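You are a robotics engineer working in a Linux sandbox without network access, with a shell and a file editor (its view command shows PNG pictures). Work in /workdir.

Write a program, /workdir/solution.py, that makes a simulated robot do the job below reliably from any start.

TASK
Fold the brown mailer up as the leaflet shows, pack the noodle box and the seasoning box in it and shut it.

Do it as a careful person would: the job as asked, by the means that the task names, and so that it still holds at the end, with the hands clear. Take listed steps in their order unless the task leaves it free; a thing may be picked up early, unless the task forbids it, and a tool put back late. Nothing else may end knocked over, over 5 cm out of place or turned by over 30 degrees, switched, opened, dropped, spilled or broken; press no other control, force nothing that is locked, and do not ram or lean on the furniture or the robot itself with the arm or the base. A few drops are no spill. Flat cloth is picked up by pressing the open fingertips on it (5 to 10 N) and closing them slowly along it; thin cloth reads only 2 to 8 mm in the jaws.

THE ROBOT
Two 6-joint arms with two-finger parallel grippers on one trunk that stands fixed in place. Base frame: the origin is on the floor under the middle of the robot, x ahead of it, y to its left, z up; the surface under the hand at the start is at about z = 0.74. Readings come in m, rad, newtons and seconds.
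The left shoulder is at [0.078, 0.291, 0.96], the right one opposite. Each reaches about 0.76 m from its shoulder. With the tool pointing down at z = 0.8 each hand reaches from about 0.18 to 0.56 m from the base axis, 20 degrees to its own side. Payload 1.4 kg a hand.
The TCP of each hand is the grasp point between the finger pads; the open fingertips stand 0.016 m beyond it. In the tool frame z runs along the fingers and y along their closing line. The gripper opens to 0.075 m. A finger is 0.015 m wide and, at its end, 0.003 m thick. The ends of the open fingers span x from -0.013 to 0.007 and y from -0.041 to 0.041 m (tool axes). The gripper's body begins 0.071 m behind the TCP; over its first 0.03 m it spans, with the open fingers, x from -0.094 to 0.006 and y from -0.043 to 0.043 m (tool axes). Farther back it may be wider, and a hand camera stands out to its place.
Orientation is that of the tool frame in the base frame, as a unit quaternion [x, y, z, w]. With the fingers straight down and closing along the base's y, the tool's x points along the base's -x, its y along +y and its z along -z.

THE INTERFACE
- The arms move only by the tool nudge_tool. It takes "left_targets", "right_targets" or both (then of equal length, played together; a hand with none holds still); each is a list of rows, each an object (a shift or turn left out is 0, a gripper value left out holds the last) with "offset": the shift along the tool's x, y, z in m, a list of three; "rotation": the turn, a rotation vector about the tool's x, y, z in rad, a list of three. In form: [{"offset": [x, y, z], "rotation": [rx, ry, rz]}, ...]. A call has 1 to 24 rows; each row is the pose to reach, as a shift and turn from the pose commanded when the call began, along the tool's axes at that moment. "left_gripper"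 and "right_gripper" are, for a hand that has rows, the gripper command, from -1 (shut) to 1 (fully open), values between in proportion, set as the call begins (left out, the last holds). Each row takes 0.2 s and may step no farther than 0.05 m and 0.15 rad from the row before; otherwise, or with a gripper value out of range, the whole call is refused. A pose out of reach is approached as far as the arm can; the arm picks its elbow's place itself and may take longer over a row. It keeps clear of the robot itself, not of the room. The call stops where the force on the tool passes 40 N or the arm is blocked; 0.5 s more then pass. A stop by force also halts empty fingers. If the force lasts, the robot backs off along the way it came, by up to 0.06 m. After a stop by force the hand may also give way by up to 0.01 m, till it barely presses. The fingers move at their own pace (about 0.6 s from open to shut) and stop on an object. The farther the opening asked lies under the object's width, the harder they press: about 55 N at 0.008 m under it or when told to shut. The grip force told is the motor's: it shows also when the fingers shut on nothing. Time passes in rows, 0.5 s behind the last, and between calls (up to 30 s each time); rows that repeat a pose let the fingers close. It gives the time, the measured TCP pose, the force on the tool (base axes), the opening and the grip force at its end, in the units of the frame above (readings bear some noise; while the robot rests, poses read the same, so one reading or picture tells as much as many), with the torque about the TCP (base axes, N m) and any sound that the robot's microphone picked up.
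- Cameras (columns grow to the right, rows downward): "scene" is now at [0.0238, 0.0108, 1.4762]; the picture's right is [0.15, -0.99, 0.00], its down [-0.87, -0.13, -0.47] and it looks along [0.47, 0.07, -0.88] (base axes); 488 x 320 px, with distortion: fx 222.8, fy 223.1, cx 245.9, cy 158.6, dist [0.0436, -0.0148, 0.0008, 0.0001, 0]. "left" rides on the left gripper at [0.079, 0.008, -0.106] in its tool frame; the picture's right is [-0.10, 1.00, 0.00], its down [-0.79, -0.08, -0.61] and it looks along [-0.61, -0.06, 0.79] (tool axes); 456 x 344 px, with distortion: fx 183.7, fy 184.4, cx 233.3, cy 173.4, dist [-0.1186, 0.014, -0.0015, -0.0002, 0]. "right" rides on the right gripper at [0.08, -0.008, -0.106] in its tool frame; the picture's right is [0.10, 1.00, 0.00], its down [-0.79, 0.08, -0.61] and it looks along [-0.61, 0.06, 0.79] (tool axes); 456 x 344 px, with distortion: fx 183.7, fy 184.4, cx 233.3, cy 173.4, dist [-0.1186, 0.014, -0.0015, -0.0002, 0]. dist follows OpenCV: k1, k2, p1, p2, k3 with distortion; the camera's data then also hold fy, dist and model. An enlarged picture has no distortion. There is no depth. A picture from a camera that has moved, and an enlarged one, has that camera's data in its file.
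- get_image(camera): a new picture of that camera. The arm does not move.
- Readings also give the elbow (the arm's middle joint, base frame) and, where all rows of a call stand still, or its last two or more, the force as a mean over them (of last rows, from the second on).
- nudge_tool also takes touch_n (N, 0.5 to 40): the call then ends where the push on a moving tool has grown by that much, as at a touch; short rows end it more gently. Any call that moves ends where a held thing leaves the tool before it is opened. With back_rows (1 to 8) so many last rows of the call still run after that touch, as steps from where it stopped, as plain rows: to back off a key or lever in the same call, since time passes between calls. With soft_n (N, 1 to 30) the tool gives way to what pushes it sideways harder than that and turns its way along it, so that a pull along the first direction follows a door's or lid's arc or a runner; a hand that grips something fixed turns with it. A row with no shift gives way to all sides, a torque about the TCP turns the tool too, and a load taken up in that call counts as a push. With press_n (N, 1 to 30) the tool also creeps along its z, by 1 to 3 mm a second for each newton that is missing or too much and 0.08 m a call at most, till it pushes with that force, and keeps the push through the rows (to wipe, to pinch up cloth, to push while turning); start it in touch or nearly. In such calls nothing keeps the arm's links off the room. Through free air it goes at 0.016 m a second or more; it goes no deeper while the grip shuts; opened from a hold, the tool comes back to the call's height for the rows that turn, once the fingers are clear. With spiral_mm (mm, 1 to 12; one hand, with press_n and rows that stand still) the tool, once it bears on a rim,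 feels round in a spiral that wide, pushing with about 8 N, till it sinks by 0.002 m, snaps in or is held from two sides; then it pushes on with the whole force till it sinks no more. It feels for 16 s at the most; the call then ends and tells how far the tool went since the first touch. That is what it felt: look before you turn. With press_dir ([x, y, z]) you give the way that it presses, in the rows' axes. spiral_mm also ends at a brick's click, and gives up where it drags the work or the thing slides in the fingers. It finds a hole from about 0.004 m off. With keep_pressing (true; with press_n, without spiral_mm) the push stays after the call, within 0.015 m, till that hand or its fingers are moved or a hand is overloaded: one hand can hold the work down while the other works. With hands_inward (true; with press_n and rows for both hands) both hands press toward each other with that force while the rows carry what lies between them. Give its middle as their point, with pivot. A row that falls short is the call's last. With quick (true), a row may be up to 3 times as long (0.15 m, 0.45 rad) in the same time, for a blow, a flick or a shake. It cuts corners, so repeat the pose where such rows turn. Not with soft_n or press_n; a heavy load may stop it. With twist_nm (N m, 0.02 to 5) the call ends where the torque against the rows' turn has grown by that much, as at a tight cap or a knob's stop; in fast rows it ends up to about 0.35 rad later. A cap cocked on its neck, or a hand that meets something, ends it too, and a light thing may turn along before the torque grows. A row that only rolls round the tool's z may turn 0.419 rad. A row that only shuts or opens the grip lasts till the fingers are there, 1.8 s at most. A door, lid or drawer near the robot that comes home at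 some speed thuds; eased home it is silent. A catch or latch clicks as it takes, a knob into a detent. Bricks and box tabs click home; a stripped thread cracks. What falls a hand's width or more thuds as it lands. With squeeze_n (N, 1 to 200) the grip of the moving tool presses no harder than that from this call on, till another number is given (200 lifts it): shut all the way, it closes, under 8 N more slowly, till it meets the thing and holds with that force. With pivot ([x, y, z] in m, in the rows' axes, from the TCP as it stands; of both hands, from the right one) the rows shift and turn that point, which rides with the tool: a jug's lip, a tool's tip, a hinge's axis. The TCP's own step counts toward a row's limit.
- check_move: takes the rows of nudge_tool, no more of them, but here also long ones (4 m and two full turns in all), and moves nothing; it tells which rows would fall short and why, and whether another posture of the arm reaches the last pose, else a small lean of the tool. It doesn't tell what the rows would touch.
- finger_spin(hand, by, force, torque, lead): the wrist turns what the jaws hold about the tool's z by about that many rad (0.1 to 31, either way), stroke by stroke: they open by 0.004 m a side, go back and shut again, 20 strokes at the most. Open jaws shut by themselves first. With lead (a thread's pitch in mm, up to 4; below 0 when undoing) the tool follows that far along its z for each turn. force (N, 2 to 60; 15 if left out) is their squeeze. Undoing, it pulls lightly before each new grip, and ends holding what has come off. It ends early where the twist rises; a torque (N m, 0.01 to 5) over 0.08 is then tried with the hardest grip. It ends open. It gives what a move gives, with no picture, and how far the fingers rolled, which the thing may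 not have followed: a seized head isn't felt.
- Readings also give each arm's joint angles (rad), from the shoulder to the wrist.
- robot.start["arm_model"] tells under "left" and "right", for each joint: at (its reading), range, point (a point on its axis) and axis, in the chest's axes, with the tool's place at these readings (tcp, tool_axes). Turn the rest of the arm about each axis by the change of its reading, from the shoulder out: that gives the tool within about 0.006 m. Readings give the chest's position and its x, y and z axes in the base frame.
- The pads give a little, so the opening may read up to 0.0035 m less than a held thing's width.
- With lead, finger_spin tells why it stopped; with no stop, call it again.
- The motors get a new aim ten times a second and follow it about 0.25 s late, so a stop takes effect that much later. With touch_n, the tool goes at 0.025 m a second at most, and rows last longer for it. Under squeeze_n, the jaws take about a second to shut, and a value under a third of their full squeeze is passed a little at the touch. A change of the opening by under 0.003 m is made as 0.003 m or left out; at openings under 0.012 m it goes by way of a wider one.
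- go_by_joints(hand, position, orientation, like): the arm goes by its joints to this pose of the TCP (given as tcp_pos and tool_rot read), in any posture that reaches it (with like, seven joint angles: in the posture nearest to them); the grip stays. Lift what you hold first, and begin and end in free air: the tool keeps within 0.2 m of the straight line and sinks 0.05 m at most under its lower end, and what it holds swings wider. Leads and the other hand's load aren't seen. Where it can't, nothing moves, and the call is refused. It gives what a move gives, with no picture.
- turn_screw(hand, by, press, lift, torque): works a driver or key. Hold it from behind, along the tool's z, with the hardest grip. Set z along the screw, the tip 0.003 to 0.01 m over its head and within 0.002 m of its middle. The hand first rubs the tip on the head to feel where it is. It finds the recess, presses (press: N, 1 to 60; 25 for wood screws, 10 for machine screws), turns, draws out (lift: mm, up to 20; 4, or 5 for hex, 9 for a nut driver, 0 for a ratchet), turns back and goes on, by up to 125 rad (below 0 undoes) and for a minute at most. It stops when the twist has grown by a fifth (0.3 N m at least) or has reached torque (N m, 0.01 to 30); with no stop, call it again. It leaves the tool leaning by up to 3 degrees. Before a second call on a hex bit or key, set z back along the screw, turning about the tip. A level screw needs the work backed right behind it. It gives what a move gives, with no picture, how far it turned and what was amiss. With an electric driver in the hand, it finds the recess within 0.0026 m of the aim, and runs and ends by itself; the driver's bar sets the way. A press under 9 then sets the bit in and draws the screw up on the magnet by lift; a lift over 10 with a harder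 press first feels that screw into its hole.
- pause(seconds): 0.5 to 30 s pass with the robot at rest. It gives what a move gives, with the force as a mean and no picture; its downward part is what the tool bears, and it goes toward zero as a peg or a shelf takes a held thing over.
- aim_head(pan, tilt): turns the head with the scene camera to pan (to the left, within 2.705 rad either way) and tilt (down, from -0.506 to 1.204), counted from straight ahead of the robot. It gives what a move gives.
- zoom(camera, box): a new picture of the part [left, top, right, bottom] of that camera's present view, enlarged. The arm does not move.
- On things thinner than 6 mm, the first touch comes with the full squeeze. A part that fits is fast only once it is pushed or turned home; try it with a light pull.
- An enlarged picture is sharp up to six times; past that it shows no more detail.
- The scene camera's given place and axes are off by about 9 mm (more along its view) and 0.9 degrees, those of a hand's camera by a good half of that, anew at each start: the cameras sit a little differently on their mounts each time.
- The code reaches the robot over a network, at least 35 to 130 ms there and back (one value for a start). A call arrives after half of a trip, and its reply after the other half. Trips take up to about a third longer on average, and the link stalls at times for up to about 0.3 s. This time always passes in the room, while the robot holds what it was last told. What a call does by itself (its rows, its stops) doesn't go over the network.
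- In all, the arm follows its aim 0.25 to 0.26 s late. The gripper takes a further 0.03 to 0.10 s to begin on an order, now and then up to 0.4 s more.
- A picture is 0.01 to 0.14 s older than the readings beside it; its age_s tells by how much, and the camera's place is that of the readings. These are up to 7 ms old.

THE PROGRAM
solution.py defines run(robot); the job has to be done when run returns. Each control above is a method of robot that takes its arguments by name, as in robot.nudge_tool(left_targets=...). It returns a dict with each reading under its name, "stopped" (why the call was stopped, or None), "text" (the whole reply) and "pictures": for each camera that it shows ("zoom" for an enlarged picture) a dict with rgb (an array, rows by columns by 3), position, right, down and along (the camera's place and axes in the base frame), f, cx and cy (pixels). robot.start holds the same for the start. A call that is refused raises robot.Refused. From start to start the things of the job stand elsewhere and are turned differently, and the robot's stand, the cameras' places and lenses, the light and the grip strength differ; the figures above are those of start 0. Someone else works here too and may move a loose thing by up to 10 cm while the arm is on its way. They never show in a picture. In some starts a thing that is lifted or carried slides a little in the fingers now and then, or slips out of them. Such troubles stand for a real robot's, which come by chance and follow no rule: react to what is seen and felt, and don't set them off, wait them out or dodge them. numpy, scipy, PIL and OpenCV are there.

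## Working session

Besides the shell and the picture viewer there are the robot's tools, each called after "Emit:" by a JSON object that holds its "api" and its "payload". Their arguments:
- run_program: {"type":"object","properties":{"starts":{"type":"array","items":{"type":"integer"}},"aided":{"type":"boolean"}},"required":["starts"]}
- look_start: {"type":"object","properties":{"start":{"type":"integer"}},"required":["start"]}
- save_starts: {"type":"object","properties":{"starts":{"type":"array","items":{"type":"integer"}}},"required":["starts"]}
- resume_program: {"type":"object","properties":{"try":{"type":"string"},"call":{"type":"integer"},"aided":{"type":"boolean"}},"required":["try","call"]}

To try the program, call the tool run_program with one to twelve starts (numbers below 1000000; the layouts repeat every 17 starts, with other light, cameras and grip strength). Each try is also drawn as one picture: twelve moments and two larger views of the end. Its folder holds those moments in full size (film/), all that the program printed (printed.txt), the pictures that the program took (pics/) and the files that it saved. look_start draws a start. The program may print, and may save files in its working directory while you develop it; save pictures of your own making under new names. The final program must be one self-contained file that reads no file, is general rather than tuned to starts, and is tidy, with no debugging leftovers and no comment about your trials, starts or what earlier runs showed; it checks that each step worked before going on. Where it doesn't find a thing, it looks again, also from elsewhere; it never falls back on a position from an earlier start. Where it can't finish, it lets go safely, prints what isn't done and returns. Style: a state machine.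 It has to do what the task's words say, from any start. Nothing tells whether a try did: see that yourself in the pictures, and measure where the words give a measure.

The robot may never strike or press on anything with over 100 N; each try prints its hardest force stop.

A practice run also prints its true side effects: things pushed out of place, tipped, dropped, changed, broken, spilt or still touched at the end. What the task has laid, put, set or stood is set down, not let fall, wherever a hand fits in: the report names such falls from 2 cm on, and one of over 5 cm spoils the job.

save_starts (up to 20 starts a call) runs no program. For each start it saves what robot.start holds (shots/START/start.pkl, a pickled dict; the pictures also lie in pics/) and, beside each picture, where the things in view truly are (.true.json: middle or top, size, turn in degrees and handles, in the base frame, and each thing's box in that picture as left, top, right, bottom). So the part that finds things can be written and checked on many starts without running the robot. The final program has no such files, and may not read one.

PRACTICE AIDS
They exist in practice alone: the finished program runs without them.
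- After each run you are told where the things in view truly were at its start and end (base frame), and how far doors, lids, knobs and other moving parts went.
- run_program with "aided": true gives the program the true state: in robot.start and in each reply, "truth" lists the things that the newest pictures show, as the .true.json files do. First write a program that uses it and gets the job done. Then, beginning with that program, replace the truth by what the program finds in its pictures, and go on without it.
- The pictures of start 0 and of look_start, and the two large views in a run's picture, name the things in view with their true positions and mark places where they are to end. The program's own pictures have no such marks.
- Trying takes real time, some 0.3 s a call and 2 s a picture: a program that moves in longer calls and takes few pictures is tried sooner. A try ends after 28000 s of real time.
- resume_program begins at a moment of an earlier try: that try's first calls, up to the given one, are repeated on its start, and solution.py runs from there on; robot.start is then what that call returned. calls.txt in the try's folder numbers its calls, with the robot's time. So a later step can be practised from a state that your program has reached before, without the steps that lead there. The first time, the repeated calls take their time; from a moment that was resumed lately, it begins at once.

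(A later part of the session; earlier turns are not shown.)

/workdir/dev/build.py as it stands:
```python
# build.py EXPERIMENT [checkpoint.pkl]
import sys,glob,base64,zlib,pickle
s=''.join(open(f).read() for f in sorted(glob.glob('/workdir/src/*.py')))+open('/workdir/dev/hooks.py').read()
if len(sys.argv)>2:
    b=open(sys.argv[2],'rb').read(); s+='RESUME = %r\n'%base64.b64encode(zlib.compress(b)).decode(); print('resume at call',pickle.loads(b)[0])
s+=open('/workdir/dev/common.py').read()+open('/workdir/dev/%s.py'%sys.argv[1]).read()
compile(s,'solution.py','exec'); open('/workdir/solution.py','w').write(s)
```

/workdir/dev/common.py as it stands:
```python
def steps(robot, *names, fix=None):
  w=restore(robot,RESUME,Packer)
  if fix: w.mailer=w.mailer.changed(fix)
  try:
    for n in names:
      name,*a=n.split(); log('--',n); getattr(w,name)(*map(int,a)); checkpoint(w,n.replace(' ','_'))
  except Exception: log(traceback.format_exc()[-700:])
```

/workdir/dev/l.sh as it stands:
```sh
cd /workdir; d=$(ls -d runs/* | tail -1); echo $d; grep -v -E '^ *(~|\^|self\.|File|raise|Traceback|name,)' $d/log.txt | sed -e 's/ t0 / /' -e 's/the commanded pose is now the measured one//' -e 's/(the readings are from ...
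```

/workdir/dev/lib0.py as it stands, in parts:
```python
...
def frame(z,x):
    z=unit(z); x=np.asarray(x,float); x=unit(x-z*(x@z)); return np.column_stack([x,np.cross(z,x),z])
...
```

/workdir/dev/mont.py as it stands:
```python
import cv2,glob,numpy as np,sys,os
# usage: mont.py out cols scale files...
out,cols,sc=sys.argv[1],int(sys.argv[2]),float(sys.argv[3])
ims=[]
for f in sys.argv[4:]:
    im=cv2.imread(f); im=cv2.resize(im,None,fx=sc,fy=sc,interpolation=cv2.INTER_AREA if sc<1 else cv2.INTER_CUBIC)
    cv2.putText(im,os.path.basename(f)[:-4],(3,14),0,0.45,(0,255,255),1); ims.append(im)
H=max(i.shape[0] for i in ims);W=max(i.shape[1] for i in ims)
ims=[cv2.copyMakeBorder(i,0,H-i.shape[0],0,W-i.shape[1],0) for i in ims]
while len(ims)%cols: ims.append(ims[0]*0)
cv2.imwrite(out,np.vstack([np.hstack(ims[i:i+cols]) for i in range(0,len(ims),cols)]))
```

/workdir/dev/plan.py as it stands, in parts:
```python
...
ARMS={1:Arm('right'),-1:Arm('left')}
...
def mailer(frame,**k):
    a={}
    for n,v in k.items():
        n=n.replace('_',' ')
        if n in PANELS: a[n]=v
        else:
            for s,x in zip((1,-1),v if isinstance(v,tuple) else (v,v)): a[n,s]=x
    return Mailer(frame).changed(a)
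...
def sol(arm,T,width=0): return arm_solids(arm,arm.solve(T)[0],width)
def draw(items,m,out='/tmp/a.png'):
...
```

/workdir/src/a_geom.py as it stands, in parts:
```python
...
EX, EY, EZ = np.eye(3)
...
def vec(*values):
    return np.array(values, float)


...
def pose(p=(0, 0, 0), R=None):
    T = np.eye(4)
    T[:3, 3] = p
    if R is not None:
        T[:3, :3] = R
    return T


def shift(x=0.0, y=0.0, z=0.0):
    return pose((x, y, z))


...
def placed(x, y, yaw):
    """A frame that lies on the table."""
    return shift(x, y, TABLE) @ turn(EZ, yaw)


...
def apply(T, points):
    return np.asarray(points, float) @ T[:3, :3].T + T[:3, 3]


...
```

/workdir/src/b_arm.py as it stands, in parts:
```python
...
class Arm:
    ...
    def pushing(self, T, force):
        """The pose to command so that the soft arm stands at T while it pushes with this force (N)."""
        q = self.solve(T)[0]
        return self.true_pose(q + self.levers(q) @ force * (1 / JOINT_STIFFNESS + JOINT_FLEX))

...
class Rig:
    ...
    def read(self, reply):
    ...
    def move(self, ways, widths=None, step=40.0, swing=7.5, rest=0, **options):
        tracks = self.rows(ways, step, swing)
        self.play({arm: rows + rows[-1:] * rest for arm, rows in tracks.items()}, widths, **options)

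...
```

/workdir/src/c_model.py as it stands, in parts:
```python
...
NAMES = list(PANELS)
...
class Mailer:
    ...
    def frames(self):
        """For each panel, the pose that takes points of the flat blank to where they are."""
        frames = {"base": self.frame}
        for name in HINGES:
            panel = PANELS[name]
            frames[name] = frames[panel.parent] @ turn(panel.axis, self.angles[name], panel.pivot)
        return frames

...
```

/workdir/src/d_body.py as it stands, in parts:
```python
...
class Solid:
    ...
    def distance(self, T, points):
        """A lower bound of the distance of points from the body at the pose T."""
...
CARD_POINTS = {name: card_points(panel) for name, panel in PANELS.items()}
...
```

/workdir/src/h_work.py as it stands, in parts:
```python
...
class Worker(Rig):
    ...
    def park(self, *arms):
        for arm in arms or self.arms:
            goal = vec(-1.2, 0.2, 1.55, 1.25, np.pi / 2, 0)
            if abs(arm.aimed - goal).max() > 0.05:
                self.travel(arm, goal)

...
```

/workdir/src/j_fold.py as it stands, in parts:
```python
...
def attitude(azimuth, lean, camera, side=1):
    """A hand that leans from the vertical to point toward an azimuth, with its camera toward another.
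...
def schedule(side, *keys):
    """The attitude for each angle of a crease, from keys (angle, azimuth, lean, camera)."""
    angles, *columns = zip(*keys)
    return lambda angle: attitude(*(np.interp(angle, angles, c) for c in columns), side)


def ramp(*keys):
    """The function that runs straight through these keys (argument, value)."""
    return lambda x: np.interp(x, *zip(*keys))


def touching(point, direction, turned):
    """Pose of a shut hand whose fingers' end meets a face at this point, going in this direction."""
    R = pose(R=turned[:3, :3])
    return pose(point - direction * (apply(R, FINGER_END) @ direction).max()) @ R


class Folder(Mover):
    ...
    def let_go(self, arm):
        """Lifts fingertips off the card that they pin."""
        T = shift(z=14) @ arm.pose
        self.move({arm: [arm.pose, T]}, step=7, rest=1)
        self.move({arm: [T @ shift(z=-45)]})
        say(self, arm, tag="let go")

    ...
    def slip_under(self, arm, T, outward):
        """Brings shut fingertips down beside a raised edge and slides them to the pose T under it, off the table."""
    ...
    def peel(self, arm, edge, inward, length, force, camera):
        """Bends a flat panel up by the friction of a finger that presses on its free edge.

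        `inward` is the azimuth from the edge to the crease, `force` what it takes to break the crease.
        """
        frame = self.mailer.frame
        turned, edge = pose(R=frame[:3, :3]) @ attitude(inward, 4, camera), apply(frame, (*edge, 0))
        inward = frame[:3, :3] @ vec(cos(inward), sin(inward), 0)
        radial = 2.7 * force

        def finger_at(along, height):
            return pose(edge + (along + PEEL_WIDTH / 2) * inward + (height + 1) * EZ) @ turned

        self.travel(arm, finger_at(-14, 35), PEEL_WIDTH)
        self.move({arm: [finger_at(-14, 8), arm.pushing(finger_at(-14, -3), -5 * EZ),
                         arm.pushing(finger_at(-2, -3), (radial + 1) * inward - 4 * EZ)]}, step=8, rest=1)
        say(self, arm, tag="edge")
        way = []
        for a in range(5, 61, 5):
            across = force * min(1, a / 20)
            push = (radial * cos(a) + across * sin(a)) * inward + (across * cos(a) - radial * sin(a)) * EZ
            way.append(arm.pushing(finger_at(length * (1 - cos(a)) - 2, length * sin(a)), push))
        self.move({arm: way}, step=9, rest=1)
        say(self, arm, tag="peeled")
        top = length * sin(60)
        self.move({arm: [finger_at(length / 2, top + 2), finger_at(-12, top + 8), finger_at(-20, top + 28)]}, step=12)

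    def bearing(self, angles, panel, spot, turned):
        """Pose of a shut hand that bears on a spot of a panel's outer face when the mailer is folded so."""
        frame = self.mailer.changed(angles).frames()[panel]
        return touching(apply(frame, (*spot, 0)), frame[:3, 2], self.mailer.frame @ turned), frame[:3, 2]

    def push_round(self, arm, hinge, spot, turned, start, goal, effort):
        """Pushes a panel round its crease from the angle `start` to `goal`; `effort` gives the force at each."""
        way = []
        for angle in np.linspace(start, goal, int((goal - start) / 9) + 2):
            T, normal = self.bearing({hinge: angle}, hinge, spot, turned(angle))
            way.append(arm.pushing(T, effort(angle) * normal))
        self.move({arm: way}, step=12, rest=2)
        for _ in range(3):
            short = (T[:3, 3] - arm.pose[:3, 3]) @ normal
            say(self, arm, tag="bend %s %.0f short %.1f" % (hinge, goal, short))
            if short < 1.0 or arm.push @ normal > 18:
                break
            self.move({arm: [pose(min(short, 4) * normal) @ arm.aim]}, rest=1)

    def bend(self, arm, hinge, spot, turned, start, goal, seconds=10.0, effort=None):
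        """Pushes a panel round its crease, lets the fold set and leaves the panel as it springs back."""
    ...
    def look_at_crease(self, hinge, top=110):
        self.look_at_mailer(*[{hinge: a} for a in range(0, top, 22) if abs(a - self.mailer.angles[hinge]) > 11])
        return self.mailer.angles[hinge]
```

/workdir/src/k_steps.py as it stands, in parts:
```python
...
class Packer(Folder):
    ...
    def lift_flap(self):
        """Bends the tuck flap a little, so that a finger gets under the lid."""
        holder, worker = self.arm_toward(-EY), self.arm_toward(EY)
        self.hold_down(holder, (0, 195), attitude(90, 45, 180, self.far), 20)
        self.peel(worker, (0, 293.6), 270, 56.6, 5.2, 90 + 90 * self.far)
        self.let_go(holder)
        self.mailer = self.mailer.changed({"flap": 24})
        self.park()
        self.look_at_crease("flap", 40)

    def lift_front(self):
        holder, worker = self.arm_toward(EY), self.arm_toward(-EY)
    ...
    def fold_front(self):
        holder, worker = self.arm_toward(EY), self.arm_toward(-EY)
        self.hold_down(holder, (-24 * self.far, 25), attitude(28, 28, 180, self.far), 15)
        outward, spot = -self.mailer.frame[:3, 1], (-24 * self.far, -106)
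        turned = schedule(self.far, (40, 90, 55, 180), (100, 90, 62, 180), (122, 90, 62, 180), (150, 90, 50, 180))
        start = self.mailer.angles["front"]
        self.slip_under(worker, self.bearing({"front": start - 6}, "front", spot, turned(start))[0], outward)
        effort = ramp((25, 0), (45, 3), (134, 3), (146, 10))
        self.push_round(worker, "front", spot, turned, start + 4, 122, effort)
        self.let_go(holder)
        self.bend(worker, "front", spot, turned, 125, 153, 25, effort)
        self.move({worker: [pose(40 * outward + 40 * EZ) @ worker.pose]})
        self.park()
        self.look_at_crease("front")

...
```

```bash
cd /workdir; cat dev/x2.py dev/x7.py dev/plan.py dev/dry.py dev/mock.py
```

```text
def rep(w,tag): log('#%d %.0fs'%(w.robot.n,w.robot.t),tag,w.mailer.frame[:2,3],'%.1f'%yaw_of(w.mailer.frame),{n[0]:(b.frame[:2,3].round().tolist(),round(yaw_of(b.frame))) for n,b in w.boxes.items()},w.robot.tstr())
def run(robot):
  w=Mover(Spy(robot)); t0=time.time()
  try:
    w.move({a:[shift(z=max(0,930-a.pose[2,3])+1)@a.pose] for a in w.arms})
    w.park(); w.robot.aim_head(pan=0,tilt=1.1)
    w.search_mailer(Mailer(np.eye(4))); w.survey()
    for n in BOX_SIZES: w.look_at_box(n)
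    ms=w.learn_errors(5); w.survey(); rep(w,'cal'); log(w.near_edge,w.right_end,w.left_end,w.far_limit,len(w.sightings))
    checkpoint(w,'cal')
    w.make_room(); rep(w,'room'); checkpoint(w,'room')
    w.slide_blank(); rep(w,'slid')
    ms=w.learn_errors(9); rep(w,'cal2'); log(len(w.sightings),ms[:8],np.linalg.norm(ms[8:].reshape(-1,6),axis=1))
    for n in BOX_SIZES: w.look_at_box(n)
    checkpoint(w,'flat')
  except Exception: log(traceback.format_exc())
  log(time.time()-t0,time.process_time())
def push_round(self, arm, hinge, spot, turned, start, goal, effort):
    o=self.other(arm); turned=schedule(1,(40, 90, 55, 180), (100, 90, 60, 180))
    for angles in (np.linspace(start,130,13),[135],[139],[142],[145],[148],[151],[154]):
        way=[]
        for a in angles:
            T,n=self.bearing({hinge:a},hinge,spot,turned(a)); way.append(arm.pushing(T,effort(a)*n))
        self.move({arm:way},step=12,rest=1)
        A,B=[arm_solids(x,x.joints,0) for x in (arm,o)]
        g=min((round(s.distance(F,apply(G,t.skin))),i,j) for i,(s,F) in enumerate(A) for j,(t,G) in enumerate(B))
        say(self,arm,o,tag='%d %s %s %s'%(a,arm.force.round(),o.force.round(),g))
    self.robot.get_image(camera='left'); self.robot.get_image(camera='right')
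    raise Trouble('x')
Packer.push_round=push_round
def run(robot): steps(robot,'fold_front')
exec(open('/workdir/dev/load.py').read())
from scipy.optimize import minimize
ARMS={1:Arm('right'),-1:Arm('left')}
def att(az,lean,cam,s=1):
    "pointing azimuth, lean, camera azimuth in the mailer frame, mirrored for s=-1"
    return hand((0,0,0),vec(s*cos(az)*sin(lean),sin(az)*sin(lean),-cos(lean)),vec(s*cos(cam),sin(cam),0))
def mailer(frame,**k):
    a={}
    for n,v in k.items():
        n=n.replace('_',' ')
        if n in PANELS: a[n]=v
        else:
            for s,x in zip((1,-1),v if isinstance(v,tuple) else (v,v)): a[n,s]=x
    return Mailer(frame).changed(a)
def gaps(arm,T,width,m,touch=(),others=(),far=605):
    "margin(deg), gap of cards, gap of touched cards beyond the fingertip, table/trunk, other arm"
    q,mg=arm.solve(T); S=arm_solids(arm,q,width)
    P=mailer_points(m,but=touch); g1=min(s.distance(F,P) for s,F in S)
    g2=99
    if touch:
        P=mailer_points(m,but=[n for n in NAMES if n not in touch]); loc=apply(inverse(T),P); P=P[loc[:,2]<-12]
        if len(P): g2=min(s.distance(F,P) for s,F in S)
    body=[x for i,x in enumerate(S) if i not in (0,2)]
    g3=Room([],far).gap(body)
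    g4=99
    for O in others:
        sk=np.vstack([apply(F,s.skin) for s,F in O]); g4=min(g4,min(s.distance(F,sk) for s,F in S))
        sk=np.vstack([apply(F,s.skin) for s,F in S]); g4=min(g4,min(s.distance(F,sk) for s,F in O))
    return vec(np.degrees(mg),g1,g2,g3,g4)
def sol(arm,T,width=0): return arm_solids(arm,arm.solve(T)[0],width)
def draw(items,m,out='/tmp/a.png'):
    "items: list of solids lists; three orthographic views"
    ims=[]
    for (a,b,sa,sb,ca,cb) in ((1,0,-1,-1,0,380),(1,2,-1,-1,0,900),(0,2,1,-1,380,900)):
        im=np.full((460,460,3),255,np.uint8); f=lambda P:(np.c_[sa*(P[:,a]-ca),sb*(P[:,b]-cb)]*0.85+230).round().astype(np.int32)
        fr=m.frames()
        for n,p in PANELS.items(): cv2.polylines(im,[f(apply(fr[n],np.insert(p.outline,2,1.5,1)))],True,(20,80,160),1,cv2.LINE_AA)
        for S,c in zip(items,[(200,0,0),(0,140,0),(0,0,0),(160,0,160)]*3):
            for s,F in S: cv2.polylines(im,[cv2.convexHull(f(apply(F,s.corners)))],True,c,1,cv2.LINE_AA)
        ims.append(im)
    return np.hstack(ims)
def densify(s,step=7.0):
    h=ConvexHull(s.corners); P=[s.skin]
    for t in h.simplices:
        for i,j in ((0,1),(1,2),(0,2)):
            a,b=s.corners[t[i]],s.corners[t[j]]; P.append(np.linspace(a,b,int(np.linalg.norm(a-b)/step)+2))
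    s.skin=np.unique(np.vstack(P).round(0),axis=0)
for _s in [*FINGERS[1],*FINGERS[-1],*HAND_PARTS,*WRIST_PARTS]: densify(_s)
# dry run of solution.py: ideal arms, no pictures
import os,sys,types; os.chdir('/tmp'); G={}; exec(compile(open('/workdir/solution.py').read(),'solution.py','exec'),G); np=G['np']
G['log']=print; G['say']=lambda *a,**k:None; G['checkpoint']=lambda *a:None
n=[0,0]
def play(s,tracks,widths=None,**o):
    n[0]+=1; n[1]+=max(map(len,tracks.values()))
    for a,r in tracks.items(): a.aimed=a.joints=r[-1]
    for a,w in (widths or {}).items(): a.width=max(w,3.0) if 'squeeze_n' not in o else 52.0
G['Rig'].play=play; G['Rig'].read=lambda s,r:None
G['Arm'].push=property(lambda s:np.array([0,0,-20.]))
G['Arm'].pushing=lambda s,T,f:T
G['Worker'].look_at_mailer=lambda s,*a,**k:None
G['Worker'].look_at_box=lambda s,n:s.boxes[n]
G['Worker'].hand_picture=lambda s,a:None; G['Worker'].scene=lambda s,*a,**k:None
G['find_box']=lambda name,*a,**k:W[0].boxes[name]
W=[]; _r=G['restore']
def restore(*a): W.append(_r(*a)); return W[0]
G['restore']=restore
class R:
    start={}; Refused=Exception
    def __getattr__(s,n): return lambda **k:{'text':''}
G['run'](R()); print('calls',n[0],'rows',n[1])
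# dry run: ideal robot, checks reach only.  usage: mock.py start
import sys,pickle,json,glob,numpy as np,os
os.chdir('/tmp'); G={}; exec(open('/workdir/solution.py').read(),G)
from scipy.spatial.transform import Rotation as Rot
class Mock:
    Refused=Exception
    def __init__(s,i):
        s.start=pickle.load(open(f'/workdir/shots/{i}/start.pkl','rb'));T={}
        for f in glob.glob(f'/workdir/shots/{i}/pics/*.true.json'):
            for t in json.load(open(f))['things']: T[t['name']]=t
        s.start['truth']=list(T.values()); s.st=dict(s.start); s.t=0;s.n=0
    def nudge_tool(s,**k):
        s.n+=1
        for h in('left','right'):
            rows=k.get(h+'_targets')
            if not rows: continue
            p=np.array(s.st[h+'_tcp_pos']);R=Rot.from_quat(s.st[h+'_tool_rot']).as_matrix();w=9
            for r in rows:
                q=p+R@np.array(r.get('offset',[0,0,0]));Q=R@Rot.from_rotvec(r.get('rotation',[0,0,0])).as_matrix()
                j,m=G['ik'](h,q,Q)
                if m<w: w=m;jw=j
            if w<0.03: print('call',s.n,h,'margin %.2f'%w,jw.round(2),q.round(3))
            s.st[h+'_tcp_pos']=q;s.st[h+'_tool_rot']=Rot.from_matrix(Q).as_quat();n=len(rows)
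        s.t+=0.2*n+0.6
        return dict(s.st)
    def __getattr__(s,n): return lambda **k: dict(s.st,pictures=dict(s.start['pictures'],zoom=s.start['pictures']['scene']))
m=Mock(int(sys.argv[1])); G['run'](m); print('calls',m.n,'time %.0f'%m.t)
```

View /workdir/start0/pics/000_scene.png

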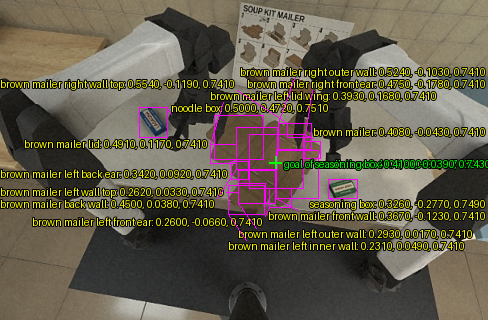

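```bash
cd /workdir && python3 - <<'E'
import re
p='src/k_steps.py'; s=open(p).read()
old=s[s.index("        turned = schedule(self.far, (40, 90, 55, 180), (100, 90, 62, 180)"):s.index("        self.park()\n        self.look_at_crease(\"front\")\n\n    def front_grasp")]
new='''        turned = schedule(self.far, (40, 90, 55, 180), (100, 90, 60, 180))
        start = self.mailer.angles["front"]
        self.slip_under(worker, self.bearing({"front": start - 6}, "front", spot, turned(start))[0], outward)
        self.bend(worker, "front", spot, turned, start + 4, 156, 25, ramp((25, 0), (45, 3), (134, 3), (146, 10)))
        self.move({worker: [pose(40 * outward + 40 * EZ) @ worker.pose]})
        self.let_go(holder)
'''
s=s.replace(old,new); open(p,'w').write(s)
p='src/j_fold.py'; s=open(p).read()
old=s[s.index("        way = []\n        for angle in np.linspace(start, goal, int((goal - start) / 9) + 2):"):s.index("        for _ in range(3):\n            short")]
new='''        brisk = min(goal, 130)
        stages = [np.linspace(start, brisk, int((brisk - start) / 9) + 2)]
        stages += [[angle] for angle in np.linspace(brisk, goal, int(np.ceil((goal - brisk) / 4)) + 1)[1:]]
        for angles in stages:
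            way = []
            for angle in angles:
                T, normal = self.bearing({hinge: angle}, hinge, spot, turned(angle))
                way.append(arm.pushing(T, effort(angle) * normal))
            self.move({arm: way}, step=12, rest=1)
'''
s=s.replace(old,new); open(p,'w').write(s)
E
cat > dev/x6.py <<'E'
def run(robot): steps(robot,'fold_front','face_front','fold_ears 1','fold_ears -1','right_back -1','lift_side 1','raise_side 1')
E
python3 dev/build.py x6 runs/037_start0/ck_fold_back.pkl && python3 dev/dry.py | tail -3
```

```text
resume at call 163
-- lift_side 1
-- raise_side 1
calls 95 rows 754
```

Emit:
{"api": "resume_program", "payload": {"try": "037_start0", "call": 163, "aided": true}}

```text
start 0: the program ran to its end; ended at 640 s after 107 calls; force stops 0; side effects: none; picture: runs/041_start0/film.png
truly, at the start (base frame, m): brown mailer middle [0.408, -0.043, 0.741], turned -27.0 degrees; noodle box middle [0.5, 0.472, 0.751], turned 47.0 degrees; brown mailer inside top [0.41, -0.039, 0.743], turned -27.0 degrees; seasoning box middle [0.326, -0.277, 0.749], turned 115.0 degrees; brown mailer front wall middle [0.367, -0.123, 0.741], turned to 0.0 degrees (shut 90.0, open 0.0); brown mailer left front ear middle [0.26, -0.066, 0.741], turned to -0.0 degrees (shut 90.0, open 0.0); brown mailer left outer wall middle [0.293, 0.017, 0.741], turned to -0.0 degrees (shut 90.0, open 0.0); brown mailer left back ear middle [0.342, 0.092, 0.741], turned to 0.0 degrees (shut 90.0, open 0.0); brown mailer left lid wing middle [0.393, 0.168, 0.741], turned to 0.0 degrees (shut 90.0, open 0.0); brown mailer left wall top middle [0.262, 0.033, 0.741], turned to -0.0 degrees (shut 90.0, open 0.0); brown mailer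 left inner wall middle [0.231, 0.049, 0.741], turned to -0.0 degrees (shut 90.0, open 0.0); brown mailer right front ear middle [0.475, -0.178, 0.741], turned to -0.0 degrees (shut 90.0, open 0.0); brown mailer back wall middle [0.45, 0.038, 0.741], turned to -0.0 degrees (shut 90.0, open 0.0); brown mailer right outer wall middle [0.524, -0.103, 0.741], turned to -0.0 degrees (shut 90.0, open 0.0); brown mailer lid middle [0.491, 0.117, 0.741], turned to -0.0 degrees (shut 90.0, open 0.0); brown mailer right wall top middle [0.554, -0.119, 0.741], turned to 0.0 degrees (shut 90.0, open 0.0)
truly, at the end (base frame, m): brown mailer middle [0.377, -0.011, 0.741], turned -85.0 degrees; noodle box middle [0.464, 0.47, 0.751], turned 1.0 degrees; brown mailer inside top [0.381, -0.01, 0.743], turned -85.0 degrees; seasoning box middle [0.32, -0.453, 0.749], turned 180.0 degrees; brown mailer left front ear middle [0.336, 0.081, 0.772], turned to 90.4 degrees (shut 90.0, open 0.0); brown mailer left outer wall middle [0.365, 0.119, 0.742], turned to 0.2 degrees (shut 90.0, open 0.0); brown mailer front wall middle [0.318, -0.016, 0.773], turned to 89.6 degrees (shut 90.0, open 0.0); brown mailer left lid wing middle [0.428, 0.105, 0.863], turned to 1.3 degrees (shut 90.0, open 0.0); brown mailer back wall middle [0.437, -0.005, 0.773], turned to 88.7 degrees (shut 90.0, open 0.0); brown mailer left wall top middle [0.362, 0.153, 0.742], turned to -0.1 degrees (shut 90.0, open 0.0); brown mailer lid middle [0.439, -0.005, 0.862], turned to 0.1 degrees (shut 90.0, open 0.0); brown mailer left inner wall middle [0.359, 0.188, 0.742], turned to -0.1 degrees (shut 90.0, open 0.0); brown mailer right front ear middle [0.353, -0.11, 0.772], turned to 86.1 degrees (shut 90.0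, open 0.0); brown mailer tuck flap middle [0.43, -0.006, 0.945], turned to 22.2 degrees (shut 90.0, open 0.0); brown mailer right back ear middle [0.424, -0.115, 0.772], turned to 58.9 degrees (shut 90.0, open 0.0); brown mailer right lid wing middle [0.449, -0.115, 0.863], turned to 0.1 degrees (shut 90.0, open 0.0)
truly, parts that move: brown mailer front wall turns from 90 (shut) to 0 (open) degrees: 0 at the start, 0 to 152.5 on the way, 89.6 at the end; brown mailer left front ear turns from 90 (shut) to 0 (open) degrees: -0 at the start, -50.4 to 151.5 on the way, 90.4 at the end; brown mailer left outer wall turns from 90 (shut) to 0 (open) degrees: -0 at the start, -0 to 0.7 on the way, 0.2 at the end; brown mailer left back ear turns from 90 (shut) to 0 (open) degrees: 0 at the start, -18.6 to 146.7 on the way, 87.5 at the end; brown mailer left lid wing turns from 90 (shut) to 0 (open) degrees: 0 at the start, 0 to 1.3 on the way, 1.3 at the end; brown mailer left wall top turns from 90 (shut) to 0 (open) degrees: -0 at the start, -0.1 to -0 on the way, -0.1 at the end; brown mailer left inner wall turns from 90 (shut) to 0 (open) degrees: -0 at the start, -0.1 to -0 on the way, -0.1 at the end; brown mailer right front ear turns from 90 (shut) to 0 (open) degrees: -0 at the start, -50.4 to 144.6 on the way, 86.1 at the end
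```

```bash
cd /workdir && bash dev/l.sh 'T\|Lid'; python3 dev/mont.py /tmp/m1.png 3 0.7 $(ls runs/041_start0/pics/*zoom.png | tail -9)
```

```text
runs/041_start0
-- fold_front
 look#165 0.89 n132 off[3 1] -0.2 Rbe=-11/-19
#166 381s hold l [-28.9 27.3 3.9] P[1 0 -17] w0 M[389, -17, 741] y-3.0 B=89 F=18 Lbe=-19 Lfe=1 Lw=1
#168 386s beside 12.0 r [-26.1 -137.8 10.9] P[0 -0 2] w0 M[389, -17, 741] y-3.0 B=89 F=18 Lbe=-19 Lfe=1 Lw=1
#169 388s under r [-26.9 -107.4 7.9] P[1 1 0] w0 M[389, -17, 741] y-3.0 B=89 F=19 Lbe=-19 Lfe=1 Lw=1
#177 399s bend front 156 short 1.8 r [-27.9 -19.9 24.5] P[1 11 -13] w0 M[390, -15, 741] y-3.0 B=88 F=148 Lbe=-19 Lfe=-30 Lw=1 Rfe=-30
#178 400s bend front 156 short 0.9 r [-27.9 -18.6 24.1] P[1 11 -13] w0 M[390, -14, 741] y-3.0 B=88 F=149 Lbe=-19 Lfe=-36 Lw=1 Rfe=-36
#179 426s held r [-26.9 -16.9 22.3] P[1 6 -10] w0 M[390, -13, 741] y-3.0 B=88 F=152 Lbe=-19 Lfe=-50 Lw=1 Rfe=-50
#183 432s let go l [-45.5 17.1 54.3] P[-2 1 5] w0 M[390, -13, 741] y-3.0 B=88 F=91 Lbe=-19 Lfe=-27 Lw=1 Rfe=-27
 look#187 0.82 n287 off[3 1] -0.0 F=92/91 Rfe=-25/-27 Rbe=-11/-19
== checkpoint fold_front call 187 t 445 M[390, -13, 741] y-3.0 
-- face_front
 look#190 0.82 n71 off[2 1] -0.2 Rfe=-25/-27 Rbe=-11/-19
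#192 457s pinch l [-36.4 -58.5 42.7] P[1 -0 -4] w3 M[390, -12, 741] y-3.0 B=87 F=90 Lbe=-19 Lfe=-27 Lw=1 Rfe=-27
#193 462s turned l [-69 37.5 41.6] P[-0 1 0] w3 M[381, -9, 742] y-89.0 B=86 F=90 Lbe=-19 Lfe=-27 Lw=1 Rfe=-27
 look#197 0.94 n361 off[2 1] -0.0 
== checkpoint face_front call 197 t 470 M[381, -9, 741] y-89.0 
-- fold_ears 1
 look#199 0.95 n275 off[2 1] 0.0 
#201 479s pinch l [-62.1 -60.5 40 ] P[-0 0 -1] w3 M[379, -9, 741] y-89.0 B=86 F=90 Lbe=-19 Lfe=-27 Lw=1 Rfe=-27
 look#202 0.95 n271 off[3 1] -0.1 
#209 494s bend ('back ear', 1) 147 short -5.6 r [54.3 34.8 32.8] P[-1 5 -5] w0 M[390, -9, 742] y-88.0 B=69 F=87 Lfe=-27 Rbe=124 Rfe=-27
#210 505s held r [54.8 35.6 33 ] P[0 3 -2] w0 M[390, -9, 742] y-88.0 B=69 F=87 Lfe=-27 Rbe=124 Rfe=-27
 look#213 0.93 n245 off[3 1] 0.2 Rbe=58/59 Lbe=-18/-15
 look#214 0.92 n244 off[3 1] 0.2 Lbe=-18/-15
#222 522s bend ('front ear', 1) 147 short -3.2 r [64.2 -34.9 24.6] P[-1 -0 1] w0 M[384, -9, 742] y-88.0 B=77 F=89 Lbe=-15 Lfe=-27 Rbe=59 Rfe=144
#223 533s held r [63.9 -35.5 24.6] P[-0 -0 1] w0 M[383, -9, 742] y-88.0 B=77 F=89 Lbe=-15 Lfe=-27 Rbe=59 Rfe=145
 look#226 0.93 n236 off[3 1] -0.2 Rfe=87/86 Lbe=-18/-15
 look#231 0.94 n342 off[3 1] -0.3 
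== checkpoint fold_ears_1 call 231 t 548 M[383, -9, 741] y-88.0 
-- fold_ears -1
 look#233 0.95 n282 off[3 1] -0.4 
#235 557s pinch r [60.2 -60.4 40.4] P[1 0 2] w3 M[382, -9, 741] y-88.0 B=77 F=90 Lbe=-15 Lfe=-27 Rfe=86
 look#236 0.94 n269 off[3 1] -0.2 
#243 572s bend ('back ear', -1) 147 short -3.9 l [-58 41.7 37 ] P[4 6 -8] w0 M[382, -8, 741] y-88.0 B=72 F=90 Lbe=146 Lfe=-27 Lw=1 Rbe=59 Rfe=86
#244 582s held l [-57.7 41.9 36.8] P[2 4 -6] w0 M[382, -8, 741] y-88.0 B=72 F=90 Lbe=147 Lfe=-27 Lw=1 Rbe=59 Rfe=86
 look#247 0.86 n235 off[2 1] -0.1/0 Lbe=89/88
 look#248 0.87 n236 off[2 1] -0.0/0
#256 600s bend ('front ear', -1) 147 short -2.3 l [-64.7 -33.6 24.4] P[1 -1 1] w0 M[384, -9, 741] y-88.0 B=72 F=90 Lbe=88 Lfe=151 Rbe=59 Rfe=86
#257 610s held l [-64.5 -34.1 24.7] P[-0 -1 2] w0 M[384, -9, 741] y-88.0 B=72 F=90 Lbe=88 Lfe=152 Rbe=59 Rfe=86
 look#260 0.88 n221 off[2 1] -0.3 Lfe=90/90
 look#265 0.95 n326 off[2 1] -0.3 
== checkpoint fold_ears_-1 call 265 t 625 M[384, -9, 741] y-88.0 
-- right_back -1
#267 633s upright l [-124.8 58.2 131.8] P[1 0 -2] w0 M[377, -11, 741] y-85.0 B=89 F=90 Lbe=88 Lfe=90 Lw=1 Rbe=59
#268 636s left l [-175.4 95.9 155.7] P[-1 -2 2] w0 M[377, -11, 741] y-85.0 B=89 F=90 Lbe=88 Lfe=90 Lw=1 Rbe=59
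== checkpoint right_back_-1 call 268 t 636 M[377, -11, 741] y-85.0 B=89 F=90 Lbe=88 Lfe=90 Lw=1 Rbe=59
-- lift_side 1
 look#270 0.96 n231 off[3 1] 0.2 
(' ','_'))
<run_path>.Trouble: the mailer has been moved
```

View /tmp/m1.png

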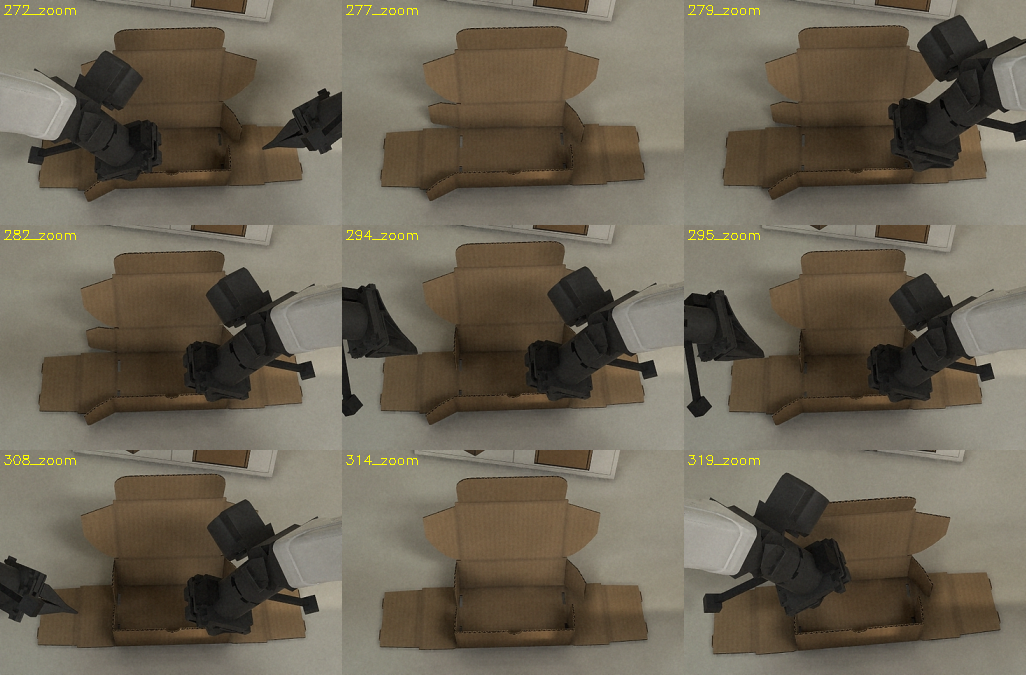

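```bash
cd /workdir && cat > dev/x6.py <<'E'
def run(robot): steps(robot,'look_at_mailer','lift_side -1','raise_side -1','roll_side -1','home_side -1')
E
python3 dev/build.py x6 runs/041_start0/ck_right_back_-1.pkl && python3 dev/dry.py | tail -3
```

```text
resume at call 268
Trouble: the left arm finds no free way

calls 16 rows 150
```

Emit:
{"api": "resume_program", "payload": {"try": "041_start0", "call": 268, "aided": true}}

```text
start 0: the program ran to its end; ended at 658 s after 8 calls; force stops 1, the hardest at 40 N; side effects: kit box is still touched; picture: runs/042_start0/film.png
truly, at the start (base frame, m): brown mailer middle [0.408, -0.043, 0.741], turned -27.0 degrees; noodle box middle [0.5, 0.472, 0.751], turned 47.0 degrees; brown mailer inside top [0.41, -0.039, 0.743], turned -27.0 degrees; seasoning box middle [0.326, -0.277, 0.749], turned 115.0 degrees; brown mailer front wall middle [0.367, -0.123, 0.741], turned to 0.0 degrees (shut 90.0, open 0.0); brown mailer left front ear middle [0.26, -0.066, 0.741], turned to -0.0 degrees (shut 90.0, open 0.0); brown mailer left outer wall middle [0.293, 0.017, 0.741], turned to -0.0 degrees (shut 90.0, open 0.0); brown mailer left back ear middle [0.342, 0.092, 0.741], turned to 0.0 degrees (shut 90.0, open 0.0); brown mailer left lid wing middle [0.393, 0.168, 0.741], turned to 0.0 degrees (shut 90.0, open 0.0); brown mailer left wall top middle [0.262, 0.033, 0.741], turned to -0.0 degrees (shut 90.0, open 0.0); brown mailer left inner wall middle [0.231, 0.049, 0.741], turned to -0.0 degrees (shut 90.0, open 0.0); brown mailer right front ear middle [0.475, -0.178, 0.741], turned to -0.0 degrees (shut 90.0, open 0.0); brown mailer back wall middle [0.45, 0.038, 0.741],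 turned to -0.0 degrees (shut 90.0, open 0.0); brown mailer right outer wall middle [0.524, -0.103, 0.741], turned to -0.0 degrees (shut 90.0, open 0.0); brown mailer lid middle [0.491, 0.117, 0.741], turned to -0.0 degrees (shut 90.0, open 0.0); brown mailer right wall top middle [0.554, -0.119, 0.741], turned to 0.0 degrees (shut 90.0, open 0.0)
truly, at the end (base frame, m): brown mailer middle [0.385, 0.009, 0.741], turned -87.0 degrees; noodle box middle [0.464, 0.47, 0.751], turned 1.0 degrees; brown mailer inside top [0.389, 0.01, 0.743], turned -87.0 degrees; brown mailer right front ear middle [0.356, -0.089, 0.772], turned to 86.0 degrees (shut 90.0, open 0.0); brown mailer right outer wall middle [0.391, -0.12, 0.742], turned to 0.4 degrees (shut 90.0, open 0.0); brown mailer left wall top middle [0.378, 0.174, 0.742], turned to -0.1 degrees (shut 90.0, open 0.0); brown mailer right back ear middle [0.43, -0.097, 0.775], turned to 59.0 degrees (shut 90.0, open 0.0); brown mailer front wall middle [0.326, 0.007, 0.773], turned to 89.6 degrees (shut 90.0, open 0.0); brown mailer left inner wall middle [0.376, 0.208, 0.742], turned to -0.0 degrees (shut 90.0, open 0.0); brown mailer left outer wall middle [0.379, 0.139, 0.742], turned to 0.1 degrees (shut 90.0, open 0.0); brown mailer left front ear middle [0.348, 0.103, 0.772], turned to 90.3 degrees (shut 90.0, open 0.0); brown mailer right wall top middle [0.392, -0.155, 0.742], turned to -0.2 degrees (shut 90.0, open 0.0); brown mailer left back ear middle [0.418, 0.107, 0.775], turned to 87.3 degrees (shut 90.0, open 0.0); brown mailer back wall middle [0.448, 0.012, 0.773], turned to 82.0 degrees (shut 90.0, open 0.0); brown mailer left lid wing middle [0.455, 0.123, 0.862], turned to 0.7 degrees (shut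 90.0, open 0.0); brown mailer right inner wall middle [0.394, -0.19, 0.742], turned to -0.3 degrees (shut 90.0, open 0.0)
truly, parts that move: brown mailer front wall turns from 90 (shut) to 0 (open) degrees: 0 at the start, 0 to 152.5 on the way, 89.6 at the end; brown mailer left front ear turns from 90 (shut) to 0 (open) degrees: -0 at the start, -50.4 to 151.5 on the way, 90.3 at the end; brown mailer left outer wall turns from 90 (shut) to 0 (open) degrees: -0 at the start, -0 to 0.7 on the way, 0.1 at the end; brown mailer left back ear turns from 90 (shut) to 0 (open) degrees: 0 at the start, -18.6 to 146.7 on the way, 87.3 at the end; brown mailer left lid wing turns from 90 (shut) to 0 (open) degrees: 0 at the start, 0 to 2.6 on the way, 0.7 at the end; brown mailer left wall top turns from 90 (shut) to 0 (open) degrees: -0 at the start, -0.1 to -0 on the way, -0.1 at the end; brown mailer left inner wall turns from 90 (shut) to 0 (open) degrees: -0 at the start, -0.1 to 0.1 on the way, -0 at the end; brown mailer right front ear turns from 90 (shut) to 0 (open) degrees: -0 at the start, -50.4 to 144.6 on the way, 86 at the end
```

```bash
cd /workdir && bash dev/l.sh 'T\|Lid\|Lw\|Rbe\|Rfe'
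```

```text
runs/042_start0
-- look_at_mailer
 look#269 0.95 n321 off[3 1] 0.2 
== checkpoint look_at_mailer call 269 t 636 M[377, -11, 741] y-85.0 B=89 F=90 Lbe=88 Lfe=90
-- lift_side -1
 look#271 0.94 n235 off[3 2] 0.1 
 !! #272 the right forearm leant on something, up to 5 N
#272 646s hold r [35 -10.1 2.8] P[2 -1 -13] w0 M[379, 11, 741] y-85.0 B=76 F=90 Lbe=87 Lfe=90
#274 653s edge l [-218.6 -10.3 2.1] P[12 1 -8] w31 M[379, 11, 741] y-85.0 B=76 F=90 Lbe=87 Lfe=90
#275 656s peeled l [-174.8 -3.8 50 ] P[4 0 -3] w30 M[383, 9, 748] y-87.0 t4 B=81 F=90 Lbe=87 Lfe=90 Ro=4
 !! #276 stopped in row 4 (right hand): the force on the tool passed its limit at 40 N 
 top + 28)]}, step=12)
<run_path>.Trouble: a move was cut short: stopped in row 4 (right hand): the force on the tool passed its limit at 40 N 
```

```bash
cd /workdir && ls runs/042_start0/pics runs/042_start0/film | tail -30; tail -12 runs/042_start0/calls.txt | cut -c1-250; python3 dev/mont.py /tmp/m1.png 3 0.7 $(ls runs/042_start0/pics/*zoom.png | tail -2) $(ls runs/042_start0/film/* | tail -4)
```

```text
runs/042_start0/film:
00_371s.png
01_392s.png
02_426s.png
03_451s.png
04_477s.png
05_505s.png
06_505s.png
07_533s.png
08_561s.png
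09_593s.png
10_625s.png
11_658s.png

runs/042_start0/pics:
319_zoom.json
319_zoom.png
321_zoom.json
321_zoom.png
265 625.3 s zoom
266 630.3 s nudge_tool
267 633.1 s nudge_tool
268 636.0 s nudge_tool
269 636.1 s zoom
270 642.7 s nudge_tool
271 642.8 s zoom
272 645.7 s nudge_tool
273 649.4 s nudge_tool
274 652.7 s nudge_tool
275 656.1 s nudge_tool
276 657.5 s nudge_tool
```

View /workdir/runs/042_start0/film.png

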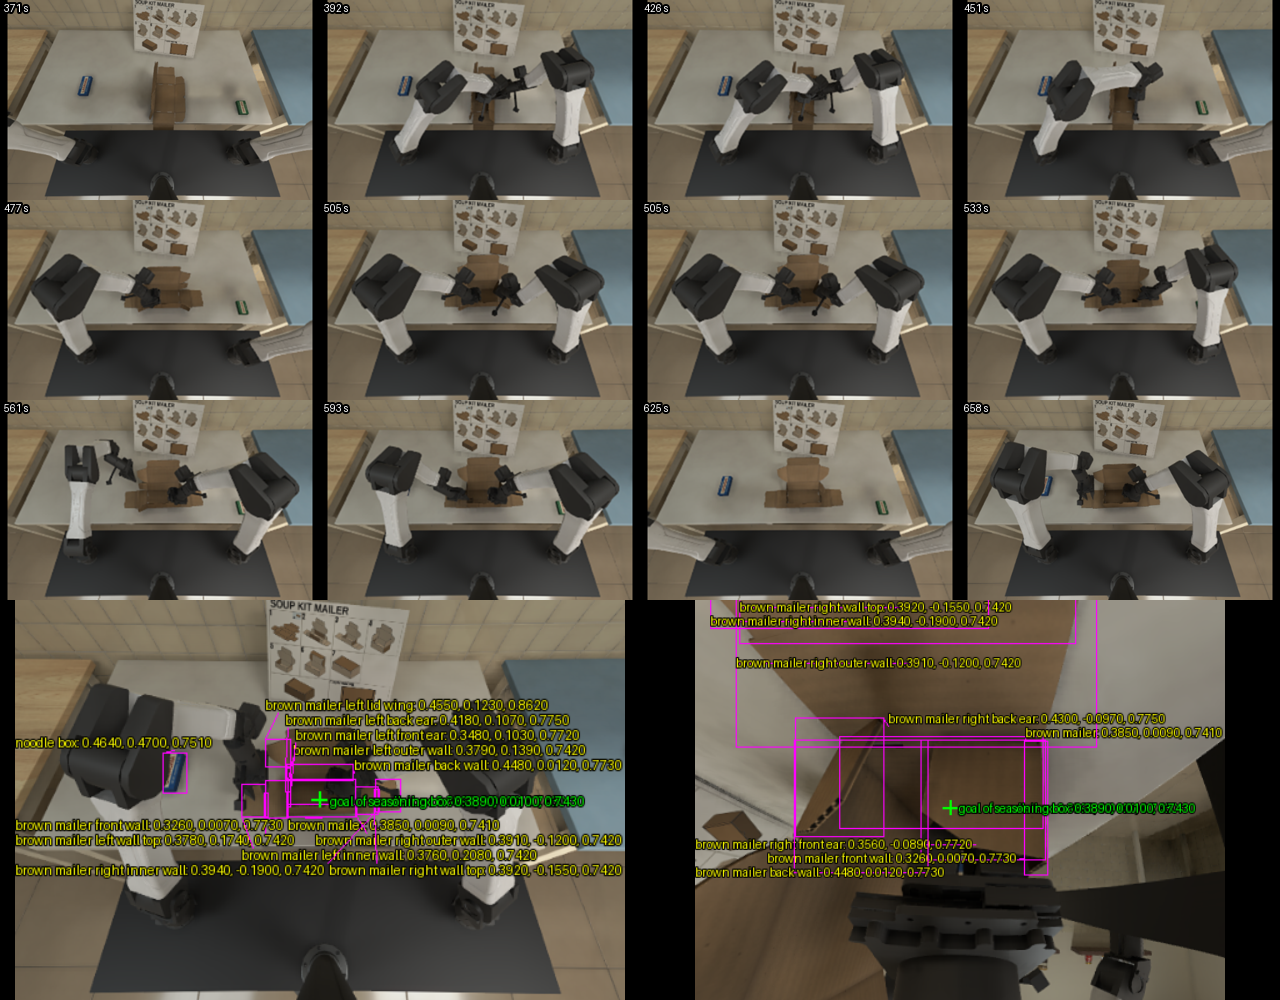

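```bash
cd /workdir && cat dev/load.py; cat > /tmp/t.py <<'E'
exec(open('/workdir/dev/plan.py').read())
m=mailer(placed(377,-11,-85),front=90,back=89,flap=22,front_ear=(86,90),back_ear=(59,88))
arm=ARMS[1]
for z in (45,20,0):
    T=m.frame@touching(vec(35,-8,3),-EZ,attitude(20,30,195,-1))@shift(z=-z)
    S=sol(arm,T); fr=m.frames()
    print(z,[(i,min((round(s.distance(F,apply(fr[n],CARD_POINTS[n]))),str(n)) for n in NAMES)) for i,(s,F) in enumerate(S)][4:])
cv2.imwrite('/tmp/a.png',draw([S],m))
E
python3 /tmp/t.py
```

```text
import glob,pickle,json,sys,os,time
for f in sorted(glob.glob('/workdir/src/*.py')): exec(compile(open(f).read(),f,'exec'))
np.set_printoptions(precision=2,suppress=True,linewidth=200)
def overlay(pic,m=None,scale=2,mask=True):
    im=cv2.resize(pic.rgb[:,:,::-1],None,fx=scale,fy=scale,interpolation=cv2.INTER_CUBIC).copy()
    if mask:
        cs,_=cv2.findContours(cv2.resize(pic.covered,None,fx=scale,fy=scale),cv2.RETR_LIST,cv2.CHAIN_APPROX_NONE); cv2.drawContours(im,cs,-1,(255,255,0),1)
    if m is not None:
        e=Edges(m,pic)
        for p,r in zip(e.pixels,e.rim): cv2.circle(im,tuple(((p+.5)*scale-.5).round().astype(int)),1,(0,0,255) if r else (0,255,0),-1)
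    return im
def grid(ims,cols,out='/tmp/a.png'):
    h=max(i.shape[0] for i in ims);w=max(i.shape[1] for i in ims)
    ims=[cv2.copyMakeBorder(i,0,h-i.shape[0],0,w-i.shape[1],cv2.BORDER_CONSTANT) for i in ims]
    while len(ims)%cols: ims.append(np.zeros_like(ims[0]))
    cv2.imwrite(out,np.vstack([np.hstack(ims[i:i+cols]) for i in range(0,len(ims),cols)]))
class Fake:
    def __init__(s,i): s.start=pickle.load(open(f'/workdir/shots/{i}/start.pkl','rb'))
def true_things(i):
    T={}
    for f in glob.glob(f'/workdir/shots/{i}/pics/*.true.json'):
        for t in json.load(open(f))['things']: T[t['name']]=t
    return T
_cwd=os.getcwd(); os.chdir('/tmp'); exec(open('/workdir/dev/hooks.py').read()); os.chdir(_cwd)
def log(*a): print(*a)
def loadck(f):
    _classes(); n,ang,e=pickle.load(open(f,'rb')); return _dec(e,{})
def runpic(f):
    d=json.load(open(f[:-4]+'.json')); d={k:np.array(v) if isinstance(v,list) else v for k,v in d.items()}; d['rgb']=cv2.imread(f)[:,:,::-1].copy(); return d
np.set_printoptions(precision=2)
45 [(4, (19, 'flap')), (5, (41, 'flap')), (6, (41, "('front ear', 1)")), (7, (-2, 'flap')), (8, (80, 'flap')), (9, (119, 'flap')), (10, (218, 'flap'))]
20 [(4, (18, 'lid')), (5, (40, 'flap')), (6, (39, "('front ear', 1)")), (7, (-7, 'flap')), (8, (64, 'flap')), (9, (97, 'flap')), (10, (205, 'flap'))]
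0 [(4, (8, 'front')), (5, (40, 'flap')), (6, (19, "('front ear', 1)")), (7, (-4, 'flap')), (8, (53, 'flap')), (9, (79, 'flap')), (10, (196, 'flap'))]
```

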